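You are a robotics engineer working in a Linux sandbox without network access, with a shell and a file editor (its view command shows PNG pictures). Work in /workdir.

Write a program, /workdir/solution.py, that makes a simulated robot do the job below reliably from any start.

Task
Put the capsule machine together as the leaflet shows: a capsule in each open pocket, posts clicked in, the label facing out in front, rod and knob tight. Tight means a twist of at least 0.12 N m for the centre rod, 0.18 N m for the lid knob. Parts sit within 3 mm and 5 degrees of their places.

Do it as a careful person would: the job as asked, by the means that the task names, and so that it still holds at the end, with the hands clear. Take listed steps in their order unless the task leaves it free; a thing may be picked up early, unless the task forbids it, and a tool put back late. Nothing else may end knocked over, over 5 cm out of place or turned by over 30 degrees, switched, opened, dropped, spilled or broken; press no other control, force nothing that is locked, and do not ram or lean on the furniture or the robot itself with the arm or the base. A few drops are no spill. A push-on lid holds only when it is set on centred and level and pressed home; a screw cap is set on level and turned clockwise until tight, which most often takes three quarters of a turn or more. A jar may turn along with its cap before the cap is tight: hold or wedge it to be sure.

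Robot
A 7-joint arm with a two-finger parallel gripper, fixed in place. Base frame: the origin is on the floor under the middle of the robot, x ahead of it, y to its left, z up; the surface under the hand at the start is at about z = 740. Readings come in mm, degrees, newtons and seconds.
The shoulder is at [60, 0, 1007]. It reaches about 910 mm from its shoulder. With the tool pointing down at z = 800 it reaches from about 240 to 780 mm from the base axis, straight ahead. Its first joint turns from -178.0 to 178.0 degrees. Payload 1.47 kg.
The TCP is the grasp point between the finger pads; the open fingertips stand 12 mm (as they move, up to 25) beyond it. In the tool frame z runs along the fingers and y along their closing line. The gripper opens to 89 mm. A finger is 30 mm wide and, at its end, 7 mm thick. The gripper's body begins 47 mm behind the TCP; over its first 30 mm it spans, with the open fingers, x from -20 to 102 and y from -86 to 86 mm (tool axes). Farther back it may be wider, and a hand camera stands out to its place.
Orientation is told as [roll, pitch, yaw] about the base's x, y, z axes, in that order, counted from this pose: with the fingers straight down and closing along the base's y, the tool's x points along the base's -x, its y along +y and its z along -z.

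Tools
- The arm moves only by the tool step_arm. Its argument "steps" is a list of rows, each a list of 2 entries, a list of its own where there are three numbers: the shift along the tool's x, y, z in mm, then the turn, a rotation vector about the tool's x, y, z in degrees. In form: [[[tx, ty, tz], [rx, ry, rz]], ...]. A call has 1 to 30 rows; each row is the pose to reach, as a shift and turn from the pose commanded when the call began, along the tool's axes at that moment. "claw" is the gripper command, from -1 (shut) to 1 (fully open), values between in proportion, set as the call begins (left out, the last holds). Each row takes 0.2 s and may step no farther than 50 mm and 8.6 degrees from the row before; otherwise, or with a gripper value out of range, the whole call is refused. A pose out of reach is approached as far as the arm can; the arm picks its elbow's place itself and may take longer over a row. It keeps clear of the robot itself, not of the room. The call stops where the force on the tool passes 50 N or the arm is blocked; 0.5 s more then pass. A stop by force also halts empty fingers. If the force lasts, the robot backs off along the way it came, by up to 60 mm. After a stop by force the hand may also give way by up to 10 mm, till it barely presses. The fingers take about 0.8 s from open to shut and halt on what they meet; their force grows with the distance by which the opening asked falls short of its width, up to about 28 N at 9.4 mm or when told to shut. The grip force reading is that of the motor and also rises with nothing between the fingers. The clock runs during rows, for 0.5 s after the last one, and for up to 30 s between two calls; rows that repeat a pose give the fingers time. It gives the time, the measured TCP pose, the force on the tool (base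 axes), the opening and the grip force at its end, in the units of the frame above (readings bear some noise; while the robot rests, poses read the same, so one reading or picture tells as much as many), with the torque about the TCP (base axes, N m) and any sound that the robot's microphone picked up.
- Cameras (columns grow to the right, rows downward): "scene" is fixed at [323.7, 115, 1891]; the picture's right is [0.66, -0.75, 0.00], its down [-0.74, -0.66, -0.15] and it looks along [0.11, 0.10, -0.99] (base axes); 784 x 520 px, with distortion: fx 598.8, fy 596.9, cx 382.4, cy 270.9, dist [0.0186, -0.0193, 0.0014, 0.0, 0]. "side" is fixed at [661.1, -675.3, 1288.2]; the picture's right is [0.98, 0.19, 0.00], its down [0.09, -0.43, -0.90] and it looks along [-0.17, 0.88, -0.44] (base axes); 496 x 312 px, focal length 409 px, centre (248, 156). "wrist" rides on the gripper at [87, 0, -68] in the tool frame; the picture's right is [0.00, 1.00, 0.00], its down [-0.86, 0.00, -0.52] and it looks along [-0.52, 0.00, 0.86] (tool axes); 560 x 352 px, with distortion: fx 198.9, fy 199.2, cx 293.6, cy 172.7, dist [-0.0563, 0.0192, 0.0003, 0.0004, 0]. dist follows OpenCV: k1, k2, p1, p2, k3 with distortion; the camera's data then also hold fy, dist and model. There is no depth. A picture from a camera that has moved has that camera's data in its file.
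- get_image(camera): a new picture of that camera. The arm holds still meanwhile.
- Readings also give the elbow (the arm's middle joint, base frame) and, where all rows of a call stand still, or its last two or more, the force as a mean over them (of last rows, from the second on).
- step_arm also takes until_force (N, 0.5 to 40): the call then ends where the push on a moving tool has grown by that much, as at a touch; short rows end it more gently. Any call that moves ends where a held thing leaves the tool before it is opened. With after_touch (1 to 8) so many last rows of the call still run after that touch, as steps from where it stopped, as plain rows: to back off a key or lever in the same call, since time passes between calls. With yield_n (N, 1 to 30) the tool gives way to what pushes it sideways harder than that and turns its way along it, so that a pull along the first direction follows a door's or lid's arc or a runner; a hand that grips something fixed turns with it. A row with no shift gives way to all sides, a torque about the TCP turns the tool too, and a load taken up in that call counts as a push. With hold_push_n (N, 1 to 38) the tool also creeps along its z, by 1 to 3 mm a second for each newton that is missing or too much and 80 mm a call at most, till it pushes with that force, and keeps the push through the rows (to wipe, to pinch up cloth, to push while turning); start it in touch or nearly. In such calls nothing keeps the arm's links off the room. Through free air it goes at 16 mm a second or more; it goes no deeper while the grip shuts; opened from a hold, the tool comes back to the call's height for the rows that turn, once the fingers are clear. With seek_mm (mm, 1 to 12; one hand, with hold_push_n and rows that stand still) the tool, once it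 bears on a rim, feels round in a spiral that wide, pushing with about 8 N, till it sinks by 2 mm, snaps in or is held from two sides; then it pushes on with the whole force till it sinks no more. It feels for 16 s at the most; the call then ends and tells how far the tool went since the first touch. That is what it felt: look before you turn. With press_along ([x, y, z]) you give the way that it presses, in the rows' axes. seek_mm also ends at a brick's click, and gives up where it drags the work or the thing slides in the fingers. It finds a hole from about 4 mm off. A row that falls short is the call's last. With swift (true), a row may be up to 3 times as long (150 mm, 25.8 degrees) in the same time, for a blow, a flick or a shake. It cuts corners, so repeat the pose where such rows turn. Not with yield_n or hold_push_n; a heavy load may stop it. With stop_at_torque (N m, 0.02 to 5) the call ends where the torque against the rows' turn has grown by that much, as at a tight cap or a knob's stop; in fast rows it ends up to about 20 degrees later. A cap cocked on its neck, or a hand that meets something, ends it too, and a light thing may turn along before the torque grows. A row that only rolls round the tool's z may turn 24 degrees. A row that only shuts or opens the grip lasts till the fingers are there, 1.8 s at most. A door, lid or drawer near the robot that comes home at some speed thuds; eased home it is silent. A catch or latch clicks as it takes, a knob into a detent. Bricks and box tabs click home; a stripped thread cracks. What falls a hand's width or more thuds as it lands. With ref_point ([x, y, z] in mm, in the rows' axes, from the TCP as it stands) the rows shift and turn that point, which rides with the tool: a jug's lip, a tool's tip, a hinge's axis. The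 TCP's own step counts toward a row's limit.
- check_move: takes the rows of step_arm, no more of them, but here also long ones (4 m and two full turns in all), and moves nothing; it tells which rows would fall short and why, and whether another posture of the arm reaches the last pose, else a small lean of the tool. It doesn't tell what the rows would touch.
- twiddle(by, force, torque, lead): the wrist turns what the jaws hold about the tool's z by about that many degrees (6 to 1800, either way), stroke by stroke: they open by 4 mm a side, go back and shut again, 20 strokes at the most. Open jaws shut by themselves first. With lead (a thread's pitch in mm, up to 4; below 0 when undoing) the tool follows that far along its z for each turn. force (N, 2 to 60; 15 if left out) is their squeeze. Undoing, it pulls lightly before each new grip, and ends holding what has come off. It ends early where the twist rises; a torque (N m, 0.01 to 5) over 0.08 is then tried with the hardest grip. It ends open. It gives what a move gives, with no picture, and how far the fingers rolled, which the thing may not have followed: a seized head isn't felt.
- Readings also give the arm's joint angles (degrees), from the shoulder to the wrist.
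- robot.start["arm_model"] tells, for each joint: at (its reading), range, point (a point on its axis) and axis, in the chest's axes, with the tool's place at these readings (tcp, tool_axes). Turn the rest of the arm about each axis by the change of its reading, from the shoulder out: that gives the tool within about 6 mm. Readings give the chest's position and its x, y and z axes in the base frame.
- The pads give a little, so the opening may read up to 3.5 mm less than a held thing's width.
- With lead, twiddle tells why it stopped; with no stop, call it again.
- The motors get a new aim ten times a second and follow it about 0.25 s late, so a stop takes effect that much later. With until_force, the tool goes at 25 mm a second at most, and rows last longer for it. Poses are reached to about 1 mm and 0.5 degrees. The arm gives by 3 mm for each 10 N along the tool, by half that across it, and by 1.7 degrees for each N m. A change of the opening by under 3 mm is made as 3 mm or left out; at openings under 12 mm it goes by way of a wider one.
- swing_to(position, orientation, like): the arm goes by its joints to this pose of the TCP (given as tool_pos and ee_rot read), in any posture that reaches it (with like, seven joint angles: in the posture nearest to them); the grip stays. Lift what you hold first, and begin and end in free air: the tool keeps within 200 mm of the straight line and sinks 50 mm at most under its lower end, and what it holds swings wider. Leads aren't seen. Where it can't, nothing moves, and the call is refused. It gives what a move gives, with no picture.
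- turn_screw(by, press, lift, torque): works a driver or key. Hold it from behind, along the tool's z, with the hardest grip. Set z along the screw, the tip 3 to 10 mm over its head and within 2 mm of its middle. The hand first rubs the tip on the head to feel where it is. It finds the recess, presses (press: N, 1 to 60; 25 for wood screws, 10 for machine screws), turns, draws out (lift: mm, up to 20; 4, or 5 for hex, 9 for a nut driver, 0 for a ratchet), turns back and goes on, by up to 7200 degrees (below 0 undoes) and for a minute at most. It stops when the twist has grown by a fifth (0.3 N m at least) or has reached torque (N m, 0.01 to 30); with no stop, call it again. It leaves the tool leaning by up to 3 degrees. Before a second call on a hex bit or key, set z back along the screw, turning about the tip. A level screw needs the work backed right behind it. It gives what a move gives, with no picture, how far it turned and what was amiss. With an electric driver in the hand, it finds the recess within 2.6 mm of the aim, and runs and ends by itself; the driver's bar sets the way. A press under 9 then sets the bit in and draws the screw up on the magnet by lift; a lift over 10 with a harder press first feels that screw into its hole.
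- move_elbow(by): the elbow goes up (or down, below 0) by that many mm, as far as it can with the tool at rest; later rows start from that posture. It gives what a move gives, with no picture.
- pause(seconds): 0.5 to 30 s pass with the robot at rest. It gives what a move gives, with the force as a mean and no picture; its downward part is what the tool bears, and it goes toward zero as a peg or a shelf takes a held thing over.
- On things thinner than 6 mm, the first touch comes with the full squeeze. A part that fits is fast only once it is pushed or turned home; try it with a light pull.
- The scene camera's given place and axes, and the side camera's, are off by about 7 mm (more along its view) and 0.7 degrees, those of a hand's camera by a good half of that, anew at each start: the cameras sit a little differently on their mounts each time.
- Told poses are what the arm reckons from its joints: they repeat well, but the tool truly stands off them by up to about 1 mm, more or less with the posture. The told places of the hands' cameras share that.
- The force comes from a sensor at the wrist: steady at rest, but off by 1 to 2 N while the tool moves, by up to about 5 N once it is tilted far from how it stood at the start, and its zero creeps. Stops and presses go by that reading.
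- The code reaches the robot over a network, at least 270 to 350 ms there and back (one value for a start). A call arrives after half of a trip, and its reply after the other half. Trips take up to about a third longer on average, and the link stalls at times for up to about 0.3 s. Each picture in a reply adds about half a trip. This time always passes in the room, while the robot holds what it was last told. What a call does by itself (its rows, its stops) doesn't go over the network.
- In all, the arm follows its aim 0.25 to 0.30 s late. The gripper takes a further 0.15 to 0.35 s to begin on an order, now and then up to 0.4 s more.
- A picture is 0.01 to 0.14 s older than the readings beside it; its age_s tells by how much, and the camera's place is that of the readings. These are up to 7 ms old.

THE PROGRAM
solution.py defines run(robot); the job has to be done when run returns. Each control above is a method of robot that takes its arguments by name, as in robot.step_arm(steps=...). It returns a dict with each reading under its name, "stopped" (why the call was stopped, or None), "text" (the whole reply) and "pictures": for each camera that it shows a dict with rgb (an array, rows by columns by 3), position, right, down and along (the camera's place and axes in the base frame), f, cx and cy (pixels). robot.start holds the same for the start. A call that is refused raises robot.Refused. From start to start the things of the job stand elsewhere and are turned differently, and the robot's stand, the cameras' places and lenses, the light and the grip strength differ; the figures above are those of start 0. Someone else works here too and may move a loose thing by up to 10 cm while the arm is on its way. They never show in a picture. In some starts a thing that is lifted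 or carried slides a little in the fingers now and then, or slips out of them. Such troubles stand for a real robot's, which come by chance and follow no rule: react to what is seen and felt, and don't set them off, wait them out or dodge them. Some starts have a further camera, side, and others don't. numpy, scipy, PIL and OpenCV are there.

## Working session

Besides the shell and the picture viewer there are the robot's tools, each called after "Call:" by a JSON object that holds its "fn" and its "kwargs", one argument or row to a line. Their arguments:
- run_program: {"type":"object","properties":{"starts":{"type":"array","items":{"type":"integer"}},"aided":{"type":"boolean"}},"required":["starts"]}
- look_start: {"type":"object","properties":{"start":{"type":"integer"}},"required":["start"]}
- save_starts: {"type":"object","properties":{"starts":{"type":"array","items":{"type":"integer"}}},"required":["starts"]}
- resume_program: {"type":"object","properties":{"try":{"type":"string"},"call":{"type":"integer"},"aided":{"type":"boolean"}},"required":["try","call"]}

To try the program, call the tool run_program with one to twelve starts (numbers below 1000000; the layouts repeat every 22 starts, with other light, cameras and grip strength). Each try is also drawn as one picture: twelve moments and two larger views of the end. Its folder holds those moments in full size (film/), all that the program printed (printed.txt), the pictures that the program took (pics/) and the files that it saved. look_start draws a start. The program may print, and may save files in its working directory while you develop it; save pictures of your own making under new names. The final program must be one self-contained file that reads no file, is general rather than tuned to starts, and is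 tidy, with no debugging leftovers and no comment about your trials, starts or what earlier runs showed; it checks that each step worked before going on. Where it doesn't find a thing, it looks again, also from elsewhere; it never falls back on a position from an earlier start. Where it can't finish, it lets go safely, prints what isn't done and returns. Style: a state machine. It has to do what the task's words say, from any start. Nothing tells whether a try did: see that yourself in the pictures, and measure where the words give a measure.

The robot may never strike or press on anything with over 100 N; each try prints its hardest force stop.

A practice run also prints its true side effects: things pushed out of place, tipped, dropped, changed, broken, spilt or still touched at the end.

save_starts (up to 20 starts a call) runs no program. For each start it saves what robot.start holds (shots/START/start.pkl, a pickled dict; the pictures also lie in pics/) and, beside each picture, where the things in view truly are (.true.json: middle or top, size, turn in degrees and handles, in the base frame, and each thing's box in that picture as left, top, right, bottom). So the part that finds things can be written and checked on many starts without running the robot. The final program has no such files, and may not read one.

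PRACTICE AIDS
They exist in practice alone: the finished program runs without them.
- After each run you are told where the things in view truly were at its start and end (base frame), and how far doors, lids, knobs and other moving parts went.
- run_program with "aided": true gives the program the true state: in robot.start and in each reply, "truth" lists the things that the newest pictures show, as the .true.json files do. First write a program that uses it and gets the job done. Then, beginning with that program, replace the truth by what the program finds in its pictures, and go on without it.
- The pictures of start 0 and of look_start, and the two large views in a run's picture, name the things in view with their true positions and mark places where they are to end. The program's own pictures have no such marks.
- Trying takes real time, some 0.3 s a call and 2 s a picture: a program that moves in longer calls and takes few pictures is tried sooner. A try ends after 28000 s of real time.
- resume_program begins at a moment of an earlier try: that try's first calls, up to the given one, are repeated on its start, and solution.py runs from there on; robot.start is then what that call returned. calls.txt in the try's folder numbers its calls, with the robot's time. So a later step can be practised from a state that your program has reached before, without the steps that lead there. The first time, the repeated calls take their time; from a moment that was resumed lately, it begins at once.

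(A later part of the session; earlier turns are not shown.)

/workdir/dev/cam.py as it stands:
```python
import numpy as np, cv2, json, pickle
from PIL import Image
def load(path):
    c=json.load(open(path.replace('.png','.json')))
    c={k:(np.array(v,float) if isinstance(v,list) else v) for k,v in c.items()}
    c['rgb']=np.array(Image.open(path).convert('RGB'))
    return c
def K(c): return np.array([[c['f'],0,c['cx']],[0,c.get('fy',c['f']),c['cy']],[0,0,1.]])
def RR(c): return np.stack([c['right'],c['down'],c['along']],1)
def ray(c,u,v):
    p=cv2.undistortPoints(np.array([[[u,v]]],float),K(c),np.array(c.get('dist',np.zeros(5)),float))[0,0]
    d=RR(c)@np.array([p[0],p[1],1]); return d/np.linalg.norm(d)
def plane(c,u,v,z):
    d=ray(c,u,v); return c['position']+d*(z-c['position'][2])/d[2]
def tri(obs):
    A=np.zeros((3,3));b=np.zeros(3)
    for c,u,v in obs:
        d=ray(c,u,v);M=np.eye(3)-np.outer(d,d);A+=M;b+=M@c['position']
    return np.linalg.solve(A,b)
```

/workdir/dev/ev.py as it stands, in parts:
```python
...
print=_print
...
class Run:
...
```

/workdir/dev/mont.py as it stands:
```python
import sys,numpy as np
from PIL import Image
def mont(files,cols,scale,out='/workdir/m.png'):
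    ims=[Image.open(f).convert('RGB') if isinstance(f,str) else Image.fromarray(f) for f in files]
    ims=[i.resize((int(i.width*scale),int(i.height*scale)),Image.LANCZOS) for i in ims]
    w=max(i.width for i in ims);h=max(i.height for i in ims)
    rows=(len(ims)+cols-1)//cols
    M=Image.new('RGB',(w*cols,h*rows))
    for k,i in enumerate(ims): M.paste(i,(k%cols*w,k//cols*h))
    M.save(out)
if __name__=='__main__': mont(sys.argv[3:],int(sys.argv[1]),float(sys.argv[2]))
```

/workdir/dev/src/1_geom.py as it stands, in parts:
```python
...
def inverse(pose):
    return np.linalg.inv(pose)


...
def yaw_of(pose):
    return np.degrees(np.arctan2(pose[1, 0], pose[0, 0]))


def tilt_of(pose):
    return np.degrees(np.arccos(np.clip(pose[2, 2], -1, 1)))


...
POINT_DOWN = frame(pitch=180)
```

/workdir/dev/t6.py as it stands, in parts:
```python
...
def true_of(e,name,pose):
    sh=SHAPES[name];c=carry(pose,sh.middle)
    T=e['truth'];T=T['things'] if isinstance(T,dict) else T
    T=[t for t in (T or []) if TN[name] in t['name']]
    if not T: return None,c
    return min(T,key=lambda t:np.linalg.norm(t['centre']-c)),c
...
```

```bash
cd /workdir && cat > dev/sec.sh <<'E'
#!/bin/bash
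# sec.sh run part [width] [full]
bash /workdir/dev/lg${4-2}.sh $1 ${3:-150} | awk -v a="=== $2" '{i=index($0,a)} i&&(i+length(a)-1==length($0)){f=1;print;next} /===/{f=0} f'
E
bash dev/sec.sh 020_start47 lid 130 "" | grep -v "stock\|SETB" | sed -n '1,22p;52,75p'; bash dev/sec.sh 020_start46 lid 130 "" | sed -n '2,20p';  grep "placed\|===" runs/020_start47/log.txt | sed -n 17,34p | paste - - | cut -c1-120
```

```text
425@964 === lid
425@964 plan score 18 grip [-.2 -.4 41.4 / 0 25 60] pinch [-9. 18.]
429@972 close q .97 change [1 .8 0 / 0 0 0] at [830.9 168.5 740 / 0 0 141.6]
433@981 grip w 38.9 F [-.3, -1.1, -.4] miss [.  .2 .5]
438@992 inhand q .81 [.1 0 -.1 / .1 -.4 .2] slid q .70 [.2 0 -.4 / .1 -.1 .2] w 38.9
441@1001 sunk [.2 .1 6.8 / -.1 .1 -.1] F [-.2, -.8, -.1] M [.12, .08, .06]
443@1004 sunk [.9 .2 7 / 0 0 -.1] F [-.5, -1.3, -2.5] M [.11, -.01, .08]
445@1007 sunk [.3 .4 7.9 / .5 -.1 .4] F [-1.2, -1.5, -2.3] M [.08, 0, .07]
447@1010 sunk [-.4 -.1 7.8 / -.4 -.3 -.3] F [-1.4, -1.3, -2.3] M [.08, 0, .08]
449@1013 sunk [-.1 .2 7.1 / 0 .1 .2] F [-.1, -.7, -2.4] M [.11, -.03, .07]
451@1016 sunk [.9 .4 6.7 / 0 0 -.2] F [-.5, -1.9, -.6] M [.06, .11, .08]
453@1019 sunk [-.1 .1 8.8 / .4 .1 .2] F [-2.5, -2.7, -2.9] M [.01, .06, .07]
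455@1023 sunk [-.6 .1 6.6 / -.4 .1 -.1] F [-.4, -1.2, -.2] M [-.02, 0, .01]
457@1026 sunk [.3 .2 7.1 / -.1 .1 -.1] F [-1.5, -3.5, -1.9] M [.06, .03, .07]
459@1029 sunk [-.3 0 7.7 / .2 -.2 -.1] F [-2.9, -2.7, -2.5] M [.04, -.03, .08]
461@1032 sunk [.8 .3 7.1 / 0 -.1 -.1] F [-.3, -.8, -2] M [.08, -.03, .07]
463@1034 sunk [.2 .2 10.1 / .6 -.1 .3] F [-3.7, -4.3, -1.1] M [-.01, .13, .07]
465@1038 sunk [-.4 -.2 7.5 / -.4 .2 .3] F [-1.5, -1.7, -2.3] M [.04, -.02, .07]
lid: it does not go in
467@1039 inhand q .25 [.4 -.2 -.1 / 0 -.8 0] slid q .24 [.1 -.2 .6 / 0 0 0] w 38.0
470@1046 sunk [-.3 -1 30.2 / 0 -.4 .1] F [-.1, -.8, -2.3] M [.11, -.01, .08]
472@1051 sunk [1.3 .3 6.8 / -.1 0 .1] F [-.2, -.9, .1] M [.01, -.05, .02]
542@1168 plan score 23.9 grip [0 0 37.3 / 0 0 75] pinch [ . 18.]
544@1174 close q .97 change [.2 -.1 0 / 0 0 0] at [697.5 20.9 740 / 0 0 95.8]
548@1182 grip w 38.4 F [-.6, -.2, -.4] miss [ .1 -.2 -.3]
553@1191 inhand q .80 [.2 -.1 -.3 / -.1 -.4 .3] slid q .71 [.3 -.2 -.4 / -.1 -.1 .4] w 38.4
556@1200 sunk [-.4 .5 3.4 / .1 .2 -.8] F [-.7, .2, -.7] M [-.12, -.05, -.02]
558@1203 sunk [-.6 .4 6.4 / -.2 .5 -.4] F [-.1, -2.8, -3.1] M [-.09, -.05, -.3]
560@1206 sunk [-.4 .5 6.9 / .2 0 -.1] F [-2.4, -4.1, -3.2] M [-.16, -.15, -.33]
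562@1208 sunk [-.4 .7 7.6 / .3 -.2 .1] F [-2.1, -4.3, -3.2] M [-.14, -.11, -.27]
564@1211 sunk [1 -.3 9.9 / -.2 .1 1.3] F [-2.4, -3.9, -3] M [-.03, -.05, .03]
567@1217 sunk [1.1 -.6 7.1 / -.3 .1 .1] F [-.9, -4.1, -1.7] M [-.02, .02, .02]
569@1219 sunk [1.1 -.3 9.3 / .3 -.2 -.4] F [-2.5, -3.5, -3] M [-.05, -.03, .02]
571@1223 sunk [-.7 0 7 / -.3 0 -.2] F [-.4, -.2, -2.5] M [.01, -.04, .02]
573@1226 sunk [.6 -.3 8 / .2 -.3 -.2] F [-3.1, -2.3, -1.1] M [-.01, .01, .02]
575@1229 sunk [-.6 -.2 10.8 / 0 .4 -.2] F [-1.4, -.3, -2.2] M [-.03, -.03, .03]
577@1232 sunk [.4 -.1 7.1 / -.3 0 .3] F [-.2, -.2, -2.2] M [.06, -.06, .02]
579@1235 sunk [-.3 -.1 8 / .2 -.2 -.2] F [-.6, 0, -2.6] M [-.02, -.04, .02]
581@1238 sunk [-.9 .1 6.7 / -.1 -.1 -.2] F [-.6, -.1, -2.2] M [-.06, -.06, 0]
583@1242 sunk [1.8 .1 7.1 / -.1 -.1 .3] F [-1, -1.2, -2.6] M [-.03, -.06, .02]
585@1244 sunk [-.2 -.4 10.8 / .2 0 -.2] F [-3.6, -2.2, -1.5] M [-.07, -.02, .03]
587@1248 sunk [0 .4 7 / .1 0 -.2] F [-.4, -.1, -2] M [.01, -.06, .02]
589@1251 sunk [-.3 -.4 7.4 / .1 0 .3] F [-3.1, -1.9, -1.4] M [-.03, 0, .03]
591@1254 sunk [-.7 .2 6.6 / -.3 0 -.4] F [-.3, .2, -1.8] M [.06, -.09, -.01]
593@1257 sunk [1.3 .3 8.8 / .4 .4 .2] F [-.7, -2.2, -2.4] M [-.01, -.07, .02]
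595@1260 sunk [-.1 -.2 8.1 / .1 0 .4] F [-4.1, -2.5, -.5] M [-.02, -.01, .02]
415@971 plan score 18.7 grip [-.4 -.4 41 / 0 20 45] pinch [-7. 18.]
419@980 close q .97 change [1.6 0 0 / 0 0 0] at [829.3 30.7 740 / 0 0 136.1]
423@988 grip w 39.5 F [.4, -.5, -.5] miss [ .3 -.1  .3]
428@998 inhand q .85 [.2 .2 -.1 / .1 -.1 .2] slid q .78 [.3 .2 -.1 / .1 0 .2] w 39.5
431@1006 sunk [-.8 .1 29.9 / .1 .5 -.3] F [.5, -.9, -2.8] M [.15, .06, .02]
433@1010 sunk [1.1 .9 6.2 / 0 .1 -.4] F [2.1, -1.4, -2.8] M [.13, -.01, 0]
435@1014 sunk [.4 1 6.2 / .2 0 0] F [2.3, -2.9, -3.2] M [.11, -.02, .01]
437@1017 sunk [.1 .8 6.8 / -.2 -.3 0] F [.3, -2, -3.1] M [.13, .04, .02]
439@1020 sunk [-.6 1.3 4.2 / .3 .2 -.2] F [.2, -1, -1.7] M [.05, -.08, -.04]
441@1024 sunk [-.2 1 4.4 / -.2 .2 -.3] F [4, -.7, -3] M [.09, -.11, -.27]
443@1027 sunk [.3 1.1 5.2 / -.1 -.2 -.4] F [1.9, -1.5, -3.1] M [.17, 0, -.04]
445@1030 sunk [-.4 1.1 3.8 / .3 .2 -.1] F [.5, -1.1, -2.7] M [.12, .01, 0]
447@1034 sunk [0 .9 4.3 / -.1 .1 -.3] F [3.9, -1.2, -2.9] M [.09, -.07, -.24]
449@1037 sunk [0 .8 4.4 / .1 -.1 0] F [3.7, -2.5, -3.3] M [.12, -.06, -.27]
451@1040 sunk [0 .8 4.6 / .1 -.1 0] F [3.4, -2.3, -2.7] M [.08, -.16, -.2]
453@1043 sunk [.5 .9 4.8 / .3 -.1 -.3] F [1.9, -1.9, -3.8] M [.17, .04, -.02]
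455@1046 sunk [-.5 1.6 3.3 / .3 -.1 -.4] F [.3, -1.2, -2.6] M [.21, .11, -.06]
455@1046 SETBACK
lid: it does not go in
165@332 === centre rod	210@570 === post 1
229@604 placed q 1.00 [-0.3 -0.1 2.0 / 0.0 0.0 0.6]	241@624 === post 2
260@661 placed q 0.97 [0.1 0.1 2.0 / 0.0 0.0 -0.5]	271@678 === post 3
292@716 placed q 1.00 [-0.7 -0.7 0.0 / 0.0 0.0 0.1]	304@736 === post 4
323@769 placed q 0.97 [0.2 0.8 2.0 / 0.0 0.0 0.3]	336@789 === front pane
357@831 placed q 0.89 [1.0 -0.2 0.0 / 0.0 0.0 0.7]	357@831 === plain pane 1
379@876 placed q 0.99 [0.5 -0.5 0.0 / 0.0 0.0 0.2]	379@876 === plain pane 2
401@918 placed q 0.99 [0.4 -0.0 0.0 / 0.0 0.0 0.1]	401@918 === plain pane 3
425@964 placed q 0.96 [1.1 -0.1 0.0 / 0.0 0.0 -0.6]	425@964 === lid
```

```bash
cd /workdir && ls runs/020_start47/o4[2-6]* runs/020_start46/o4[1-5]* ; python3 dev/mont.py 2 0.8 runs/020_start47/o425_placed.jpg runs/020_start47/o438_inhand.jpg runs/020_start47/o467_inhand.jpg runs/020_start46/o457_inhand.jpg
```

```text
runs/020_start46/o415_placed.jpg
runs/020_start46/o419_close.jpg
runs/020_start46/o428_inhand.jpg
runs/020_start46/o457_inhand.jpg
runs/020_start47/o425_placed.jpg
runs/020_start47/o429_close.jpg
runs/020_start47/o438_inhand.jpg
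runs/020_start47/o467_inhand.jpg
```

View /workdir/m.png

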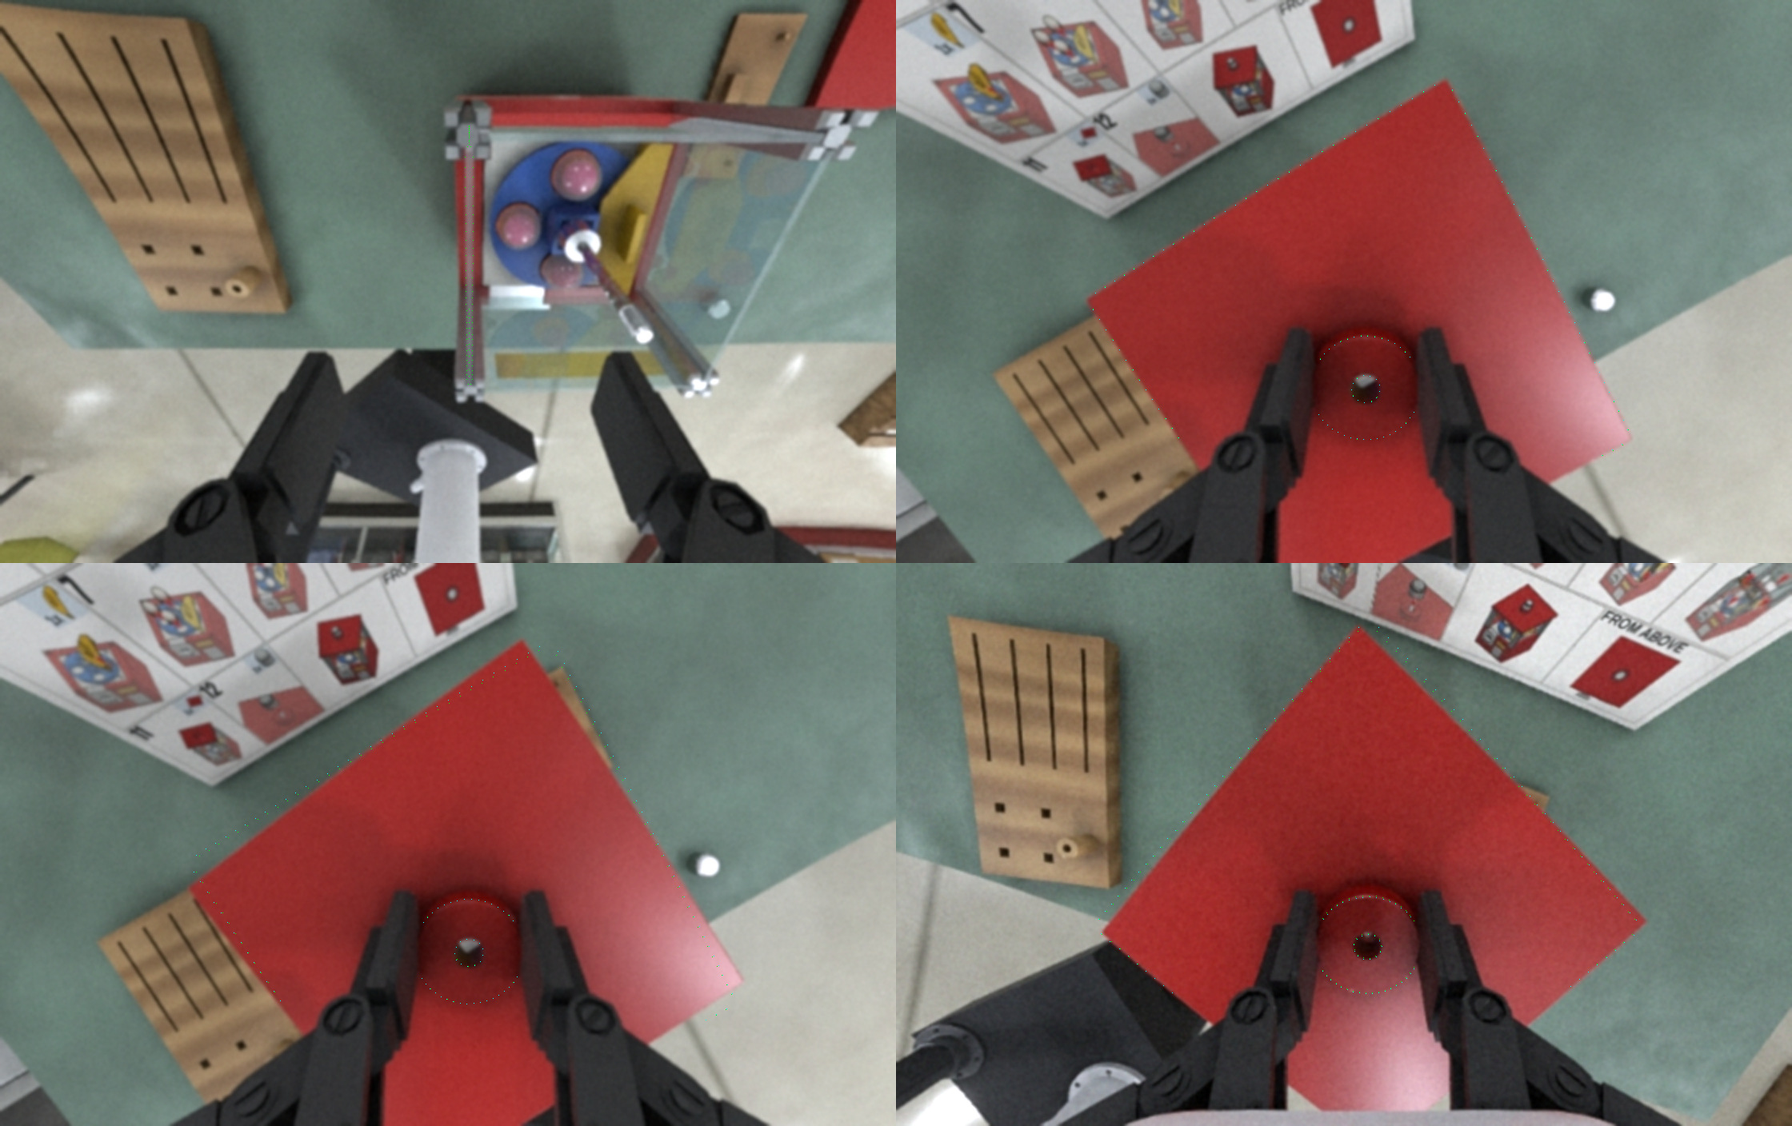

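```bash
cd /workdir/dev && cat > a.py <<'E'
exec(open('ev.py').read())
rows=[]
for d in sorted(glob.glob('/workdir/runs/020_*')+glob.glob('/workdir/runs/015_*')):
    r=Run(d.split('/')[-1]);last=None
    for e in r.ev:
        if e['tag']=='inhand' and e['part'] in('lid',) and e['truth']:
            t=[t for t in e['truth'] if t['name']=='machine lid'] if isinstance(e['truth'],list) else None
            if t is None: print(type(e['truth']), list(e['truth'])[:3]);raise SystemExit
            if not t: continue
            if not rows: print(t[0])
            tool=e['told']@inverse(e['mount']);ya=np.degrees(np.arctan2(tool[1,1],tool[0,1]))
            rows.append(((ya-t[0]['yaw'])%180,e['opening'],d[-11:],e['n']))
for x in sorted(rows): print('%.1f'%x[0],*x[1:])
E
python3 a.py; cat t6.py
```

```text
from ev import *
TN={'DRAWER':'coin drawer','MECHANISM':'coin mechanism','DECK':'deck plate','WHEEL':'capsule wheel','BRUSH':'brush plate','CAPSULE':'toy capsule','POST':'corner post','PANE':'pane','LID':'machine lid','ROD':'rod','KNOB':'knob'}
def true_of(e,name,pose):
    sh=SHAPES[name];c=carry(pose,sh.middle)
    T=e['truth'];T=T['things'] if isinstance(T,dict) else T
    T=[t for t in (T or []) if TN[name] in t['name']]
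    if not T: return None,c
    return min(T,key=lambda t:np.linalg.norm(t['centre']-c)),c
if __name__=='__main__':
  for s in sys.argv[2:]:
    R=Run(f'{sys.argv[1]}_start{s}');print('##',s)
    for e in R.ev:
        if e['tag']!='inhand': continue
        tool=e['told']@inverse(e['mount']);name=e['fits'][0][0];pose=tool@e['held']
        t,c=true_of(e,name,pose)
        if t is None: print(e['n'],name,'-');continue
        d=(t['centre']-c)@tool[:3,:3]
        print(e['n'],name[:4],d.round(1),'tilt',t['tilt'],int(tilt_of(pose)),'h',int(tilt_of(tool@POINT_DOWN)),end=' | ')
    print()Traceback (most recent call last):
  File "/workdir/dev/a.py", line 4, in <module>
    r=Run(d.split('/')[-1]);last=None
  File "<string>", line 13, in __init__
IndexError: list index out of range
```

```bash
cd /workdir/dev && cat > a.py <<'E'
from t6 import *
rows=[]
for d in sorted(glob.glob('/workdir/runs/020_*')+glob.glob('/workdir/runs/015_*')):
    try: r=Run(d.split('/')[-1])
    except IndexError: continue
    prev=None
    for e in r.ev:
        if e['tag']=='inhand' and e['part']=='lid' and e['truth']:
            tool=e['told']@inverse(e['mount']);pose=tool@e['held'];t,c=true_of(e,'LID',pose)
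            if t: 
              ya=np.degrees(np.arctan2(tool[1,1],tool[0,1]))
              rows.append(((ya-t['yaw'])%180,e['opening'],'turned %.1f'%((t['yaw']-yaw_of(pose)+45)%90-45),'tilt %.0f'%tilt_of(tool@POINT_DOWN),prev,d[-11:],e['n']))
        prev=e['tag']
for x in sorted(rows): print('%.1f'%x[0],*x[1:])
E
python3 a.py
```

```text
0.2 40.0 turned -0.2 tilt 25 close 020_start43 1062
15.1 38.4 turned -0.1 tilt 35 close 020_start39 666
29.9 39.6 turned 0.1 tilt 20 close 020_start57 465
45.1 39.5 turned -0.1 tilt 25 close 015_start12 692
49.1 38.8 turned -4.1 tilt 20 close 020_start36 763
52.5 38.0 turned -7.5 tilt 20 inhand 020_start36 815
53.3 38.0 turned -8.3 tilt 20 inhand 020_start36 869
53.9 38.0 turned 6.1 tilt 25 inhand 020_start47 523
54.8 38.0 turned 5.0 tilt 26 inhand 020_start47 467
60.0 38.9 turned -0.0 tilt 25 close 020_start47 438
74.9 39.9 turned 0.1 tilt 0 close 020_start46 541
75.4 40.0 turned -0.4 tilt 30 close 020_start44 529
90.3 38.0 turned -0.3 tilt 25 close 020_start48 434
90.3 38.0 turned -0.3 tilt 35 close 020_start42 812
119.9 38.8 turned 0.1 tilt 50 close 015_start15 855
120.5 38.6 turned -0.5 tilt 55 close 015_start18 541
123.4 38.2 turned -3.1 tilt 54 inhand 015_start18 569
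125.3 37.8 turned -5.1 tilt 55 inhand 015_start18 623
126.1 38.1 turned 8.9 tilt 20 inhand 020_start46 512
133.5 39.2 turned 1.3 tilt 20 inhand 020_start46 457
135.3 39.5 turned -0.3 tilt 20 close 020_start46 428
150.1 39.6 turned -0.1 tilt 45 close 020_start55 587
150.3 39.5 turned -0.3 tilt 0 close 020_start36 898
150.3 39.6 turned -0.3 tilt 15 close 020_start41 853
150.6 39.7 turned -0.6 tilt 25 close 020_start45 436
150.7 39.6 turned -0.7 tilt 45 close 015_start11 668
161.9 38.0 turned 3.1 tilt 0 inhand 020_start47 661
162.3 38.0 turned 2.3 tilt 1 inhand 020_start47 747
162.7 38.0 turned 2.0 tilt 1 inhand 020_start47 607
164.0 38.4 turned 1.0 tilt 1 close 020_start47 690
164.8 38.2 turned 0.2 tilt 50 close 015_start18 652
165.0 38.4 turned -0.0 tilt 0 close 020_start47 553
179.5 40.0 turned 0.5 tilt 25 close /015_start8 846
```

```bash
cd /workdir && bash dev/sec.sh 020_start36 "post 1" 140; bash dev/sec.sh 020_start36 "post 3" 140; bash dev/sec.sh 020_start44 "post 4" 140;  bash dev/sec.sh 020_start41 "post 3" 140; bash dev/sec.sh 020_start43 "post 4" 140; cat dev/ov.py
```

```text
258@658 === post 1
post 1: the arm was stopped on its way: 
279@697 search .60 [663 -145.5 754.3 / -87.2 -12 14]
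287@726 confirm .49 [635.6 -27.4 751.7 / 86 -4.2 13]
post 1: what looked like it is something else
301@751 search .61 [667.6 -160.7 753.1 / 88.6 -15.2 11.9]
309@778 confirm .40 [673 -163.4 756.6 / -91.8 5.2 -174.7]
post 1: what looked like it is something else
322@801 search .61 [285 192.7 871.5 / -179.9 0 172.4]
322@801 confirm .53 [285 192.7 871 / -179.8 0 172.7]
326@826 close q .71 change [.5 .1 .2 / .3 -.4 -.5] at [285.5 192.6 870.8 / -179.9 .4 -6.8]
post 1: the arm was stopped as it came down: 
346@868 search .67 [286 191.9 871.8 / -179.6 -.1 82.6]
346@868 confirm .57 [285.6 192.2 870.8 / 179.5 .2 -96.7]
350@894 close q .61 change [-1.6 -.6 .8 / -1.1 1.6 -3.5] at [287.1 191.5 870 / 178.8 -2 176.8]
357@911 grip w 18.1 F [-.5, -2.2, -.2] miss [ 4.3  .6 -.4]
362@925 inhand q .12 [.1 0 .1 / 0 0 0] slid q .28 [0 0 1.5 / 0 0 0] w 18.1
364@932 sunk [1.4 0 .1 / .2 0 0] F [-.4, .1, -.9]
post 1: it was put down for a new grip
380@960 search .76 [457.4 313.6 748.1 / 17.3 -88 -151.7]
380@960 confirm .84 [541.3 398.6 749.7 / -118 -88.9 163.4]
386@970 close q .71 change [.6 -.4 -.1 / .2 -.2 -3.8] at [541.1 399 749.1 / -95.5 87.1 129.7]
390@978 grip w 18.4 F [-.9, -.2, .2] miss [ .4 -.2  .5]
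395@989 inhand q .69 [.1 0 0 / 0 0 0] slid q .60 [.1 0 0 / 0 0 0] w 18.4
397@995 sunk [.1 -.5 1.4 / 0 0 -.2] F [-.5, .3, .2]
401@1000 placed q .00 [0 0 2 / 0 0 0]
post 1: it does not show in its place
416@1026 placed q .94 [.3 .7 2 / 0 0 1.7]
420@1038 top 1 F [-.4, 0, .5] lean 0
424@1043   ! step_arm heard: snap
424@1043 press F [-6.9, 2.9, 20.2] 964 heard: snap
426@1045 top -.2 F [-1, .2, .6] lean 0
459@1108 === post 3
465@1118 close q .97 change [-.2 -.5 0 / 0 0 .4] at [347 240.5 750 / 0 0 -97.5]
469@1126 grip w 18.1 F [-1, -.3, -.3] miss [.2 .1 .3]
471@1130   ! step_arm the held thing left the tool
post 3: it slipped out of the fingers
486@1156 search .64 [636.6 -32.7 749.1 / -90.2 11.6 -166.1]
492@1180 confirm .32 [656 -140 748.7 / -87.6 -.1 9.6]
post 3: what looked like it is something else
505@1205 search .54 [659.3 -129.9 752.5 / -86.9 -12 13.7]
515@1236 confirm .55 [633 -16.1 757.5 / 90.7 -3.7 12.5]
post 3: what looked like it is something else
528@1260 search .56 [646.8 -89.8 756 / -89.8 -10.2 9.9]
536@1287 confirm .51 [651.1 -97.2 751.4 / -88.4 2.6 11.9]
post 3: what looked like it is something else
549@1310 search .59 [646.3 -59.2 752.9 / -86.1 21 -168.4]
555@1335 confirm .25 [640.3 -59.2 755.2 / 88.1 -13.9 19.7]
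post 3: what looked like it is something else
568@1360 search .59 [637.2 -43.7 754.6 / -90.1 12.5 -165.3]
578@1392 confirm .49 [637.4 -37.3 755.5 / -86 3.9 -166.5]
578@1392 slide 10 hindrance 10 to [578.1 0 755.5 / -86 3.9 -166.5]
584@1416 slid ((16.226283972683824), (.34661146041826213)) F [-.9, -.5, -.3]
post 3: it was slid to where it can be gripped
598@1440 search .50 [631.7 -6.9 746.6 / 89.1 -7.4 12.5]
606@1468 confirm .38 [654.8 -110.3 746.5 / 83 5.7 -166.8]
post 3: what looked like it is something else
606@1468 SKIPPED post 3
339@802 === post 4
343@809 close q .48 change [-6.7 -.4 0 / 0 0 .3] at [146.8 528 750 / 0 0 -139.5]
post 4: it is not where it was seen
355@830 search .57 [141.7 523.6 871.1 / -179.8 .1 -140.8]
355@830 confirm .39 [139.4 523.3 759.1 / 0 0 -140]
post 4: what looked like it is something else
368@867 search .42 [570.4 544.7 777 / 99.3 -35.2 39.2]
374@892 confirm .38 [579.5 554.1 764.7 / 96.4 -20.8 38.9]
post 4: what looked like it is something else
387@915 search .50 [778.6 349.7 751.1 / 87.6 36.7 -133.6]
394@940 confirm .53 [782.5 354.9 756.7 / -96 -59.8 47.1]
post 4: there is no way to grip it
406@961 search .16 [141.8 523.4 750 / 0 0 40.4]
post 4: it does not show anywhere
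418@990 search .23 [764.7 377.6 745.3 / 106.9 5.3 -136.5]
post 4: it does not show anywhere
430@1018 search .24 [853.4 284.9 732.9 / 86.3 5.5 -136.7]
post 4: it does not show anywhere
430@1018 SKIPPED post 4
355@1012 === post 3
361@1022 close q .94 change [.5 .7 0 / 0 0 .3] at [219.9 584.4 750 / 0 0 -135.7]
365@1030 grip w 18 F [-.9, .6, 1.2] miss [-.1  .7  .5]
368@1037   ! step_arm heard: thud | the held thing left the tool
post 3: it slipped out of the fingers
384@1064 search .92 [468 510.6 740 / 0 0 -45.5]
384@1064 confirm .92 [468 510.6 740 / 0 0 -45.2]
386@1077 close q .97 change [0 .2 0 / 0 0 0] at [468.1 510.5 740 / 0 0 -135.3]
390@1087 grip w 18 F [-1.1, .5, 1.4] miss [ .1  .4 -.1]
392@1090   ! step_arm heard: thud | the held thing left the tool
post 3: it slipped out of the fingers
407@1115 search .74 [447.3 492.8 750 / -88.9 3.9 90.7]
413@1139 confirm .91 [447.7 492.5 749.3 / -89.9 3.5 90.7]
420@1153 close q .81 change [-.8 -.5 .2 / -.2 .9 -1.4] at [447.5 493.1 750 / 110.5 87.7 -68.6]
424@1164 grip w 18 F [-1.1, 1, 1.1] miss [-.   .5  .2]
429@1174 inhand q .41 [.1 0 .2 / 0 0 0] slid q .33 [-.1 0 1.2 / 0 0 0] w 18.0
431@1180 sunk [-.8 0 -1.1 / .2 .1 0] F [-.9, .3, 1.9]
post 3: it was put down for a new grip
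447@1207 search .84 [36.3 670.7 749.5 / -84.9 87.3 -175.1]
447@1207 confirm .81 [36.1 670.6 749.4 / -85.2 86.5 -175.4]
451@1218 close q .79 change [-.4 -.1 -.1 / 0 .6 -.5] at [36.1 670.7 749.8 / -94.1 85.9 175.7]
455@1227 grip w 18 F [-.6, .3, 1.5] miss [-.2 -.2  .4]
461@1241 inhand q .72 [.1 0 .3 / 0 0 0] slid q .69 [.1 0 .4 / 0 0 0] w 18.0
463@1247 sunk [.1 .2 .6 / 0 .1 0] F [-.9, .5, 1.3]
post 3: it was put down for a new grip
479@1274 search .46 [524.1 697.8 750.1 / 90.7 -35.9 35.3]
485@1297 confirm .19 [523.7 702.2 739.1 / -65.4 85.5 -120.4]
post 3: what looked like it is something else
498@1322 search .40 [677.1 483.3 749.3 / 89.1 -38.8 34.5]
507@1352 placed q .09 [-.7 -.1 0 / 0 0 .2]
507@1352 confirm .18 [743.3 388 746.8 / -90.1 -28.5 39.4]
post 3: what looked like it is something else
519@1375 search .44 [735.2 373.4 740.5 / 5.9 33.7 -143.8]
527@1401 placed q .51 [4.2 .1 0 / 0 0 3.3]
527@1401 confirm .06 [735.3 384.3 735.7 / 3.8 34.2 -141.5]
post 3: what looked like it is something else
527@1401 SKIPPED post 3
329@820 === post 4
333@828 close q .98 change [.1 -.1 0 / 0 0 .2] at [380.7 252.6 750 / 0 0 177.5]
337@836 grip w 18 F [1, -.7, -.3] miss [-.3  .3 -.2]
338@838   ! step_arm the held thing left the tool
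post 4: it slipped out of the fingers
353@862 search .55 [598.9 -71.7 749.6 / -87.5 6.8 103.2]
363@894 placed q .31 [-.5 0 0 / 0 0 .1]
363@894 confirm .26 [485.2 -92.8 759 / 94.9 1.2 107.3]
post 4: what looked like it is something else
377@921 search .56 [562.7 -485.8 759.1 / 71 27.8 134.2]
386@952 confirm .29 [639.6 -411.8 788.1 / -106 9.2 133.3]
post 4: what looked like it is something else
398@973 search .53 [536.3 -510.9 749.6 / -79.8 -29 -48.9]
407@1003 confirm .33 [626 -431.2 748.6 / 84 -16.9 -48]
post 4: what looked like it is something else
419@1026 search .48 [649 -404.3 755.7 / -92 -3.6 135.2]
428@1055 confirm .37 [642.2 -413.7 752.9 / -88.9 -7.1 133.4]
post 4: what looked like it is something else
440@1078 search .60 [567.8 -412.4 840.4 / 161.9 29.9 134.1]
449@1104 confirm .21 [632 -431.6 746.4 / -19 28.2 124.8]
post 4: what looked like it is something else
461@1126 search .53 [625 -415.8 766.7 / -101.2 -64.5 147.8]
470@1154 confirm .50 [549.6 -500.5 752.9 / 73.4 89.7 116.6]
470@1154 slide 10 hindrance 40 to [483 -522.1 752.9 / 73.4 89.7 116.6]
475@1175 slid ((15.47368286310075), (.4581049666043625)) F [3.3, 0, 4.1]
post 4: it was slid to where it can be gripped
477@1179 SKIPPED post 4
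# ov.py run cols scale x0 y0 x1 y1 n...   (crop in original px)
import sys,glob,numpy as np
from PIL import Image
sys.path.insert(0,'/workdir/dev')
from mont import mont
x0,y0,x1,y1=[2*int(v) for v in sys.argv[4:8]]
def f(n):
    d=sys.argv[1]
    if ':' in n: s,n=n.split(':');d=f'{d}_start{s}'
    return glob.glob(f'/workdir/runs/{d}/o{int(n):03d}_*.jpg' if '_' in d else f'/workdir/runs/{d}_*/o{int(n):03d}_*.jpg')[0]
mont([np.array(Image.open(f(n)))[y0:y1,x0:x1] for n in sys.argv[8:]],int(sys.argv[2]),float(sys.argv[3])/2)
```

```bash
cd /workdir && sed -n '/^259 /,/^266 /p' runs/020_start36/trace.txt | cut -c1-260; ls runs/020_start36/o4[7-9]* runs/020_start44/o3[45]* runs/020_start43/o3[45]* runs/020_start41/o4[67]* | sed 's/runs.020_start//' | tr '\n' ' '; python3 dev/ov.py 020 3 1.1 0 0 560 352 36:481 36:484 44:341 44:343 44:351 44:355 43:348 43:350 43:353 2>&1 | tail -1
```

```text
259 step_arm {'steps': (1, [[-9.715, 0.0, -11.578], [-0.0, -0.0, 0.0]])} -> t 660.0 [490.0, -257.7, 987.6] [0.4, -39.8, 148.0] F [0.0, 0.4, -0.6] M [-0.01, 0.04, 0.04] w 88.7 q [-29.3, 49.4, -4.3, 42.2, 2.6, 128.3, -0.5] 
260 swing_to {} -> t 663.1 [449.2, 91.0, 1044.3] [39.5, 7.7, 152.3] F [0.3, 0.4, -0.3] M [-0.07, 0.07, 0.01] w 88.7 q [25.1, 6.6, 5.0, 99.8, -26.7, 104.5, 61.1] 
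261 swing_to {} -> t 665.5 [235.8, 242.1, 987.6] [-0.2, 55.2, 172.5] F [-0.3, 0.5, -0.4] M [-0.03, -0.05, -0.06] w 88.7 q [89.0, -36.6, 3.5, 158.2, -53.8, 78.2, 120.6] 
262 step_arm {'steps': (5, [[-95.63, 43.912, 37.77], [0.0, -0.0, 0.0]])} -> t 668.1 [206.6, 202.2, 888.1] [0.0, 55.1, 172.6] F [-0.2, 0.5, -0.3] M [-0.04, -0.04, -0.07] w 88.7 q [91.1, -31.2, 8.0, 170.5, -52.5, 70.3, 137.1] 
264 step_arm {'steps': (1, [[23.146, -0.0, -16.207], [0.0, 0.0, 0.0]])} -> t 670.0 [205.6, 201.9, 916.3] [0.1, 55.0, 172.7] F [-0.2, 0.4, -0.5] M [-0.03, -0.06, -0.07] w 88.7 q [92.0, -37.4, 8.4, 169.4, -49.4, 74.7, 131.0] 
266 step_arm {'steps': (30, [[-101.858, 162.031, -22.415], [17.653, -94.2, -48.153]])} -> t 676.8 [121.0, 40.8, 845.4] [4.2, -40.5, -145.7] F [0.2, 0.6, -0.2] M [-0.07, 0.05, 0.05] w 88.7 q [81.9, -44.7, -49.2, 168.6, -22.8, 89.4, 28.5] out of reach, approache
36/o476_search.jpg 36/o478_search.jpg 36/o480_search.jpg 36/o482_search.jpg 36/o484_search.jpg 36/o486_search.jpg 36/o488_confirm.jpg 36/o490_confirm.jpg 36/o492_confirm.jpg 36/o494_search.jpg 36/o496_search.jpg 36/o498_search.jpg 41/o461_inhand.jpg 41/o469_search.jpg 41/o471_search.jpg 41/o473_search.jpg 41/o475_search.jpg 41/o477_search.jpg 41/o479_search.jpg 43/o343_search.jpg 43/o345_search.jpg 43/o347_search.jpg 43/o349_search.jpg 43/o351_search.jpg 43/o353_search.jpg 43/o355_confirm.jpg 43/o355_placed.jpg 43/o359_confirm.jpg 43/o359_placed.jpg 44/o341_close.jpg 44/o343_close.jpg 44/o345_search.jpg 44/o347_search.jpg 44/o349_search.jpg 44/o351_confirm.jpg 44/o351_search.jpg 44/o353_confirm.jpg 44/o353_search.jpg 44/o355_confirm.jpg 44/o355_search.jpg 44/o357_search.jpg 44/o359_search.jpg IndexError: list index out of range
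```

```bash
cd /workdir && python3 dev/ov.py 020 3 1.15 0 0 560 352 36:482 36:484 36:486 44:341 44:343 44:353 43:349 43:351 43:353 41:475 41:477 41:479 2>&1 | tail -1
```

```text
(no output)
```

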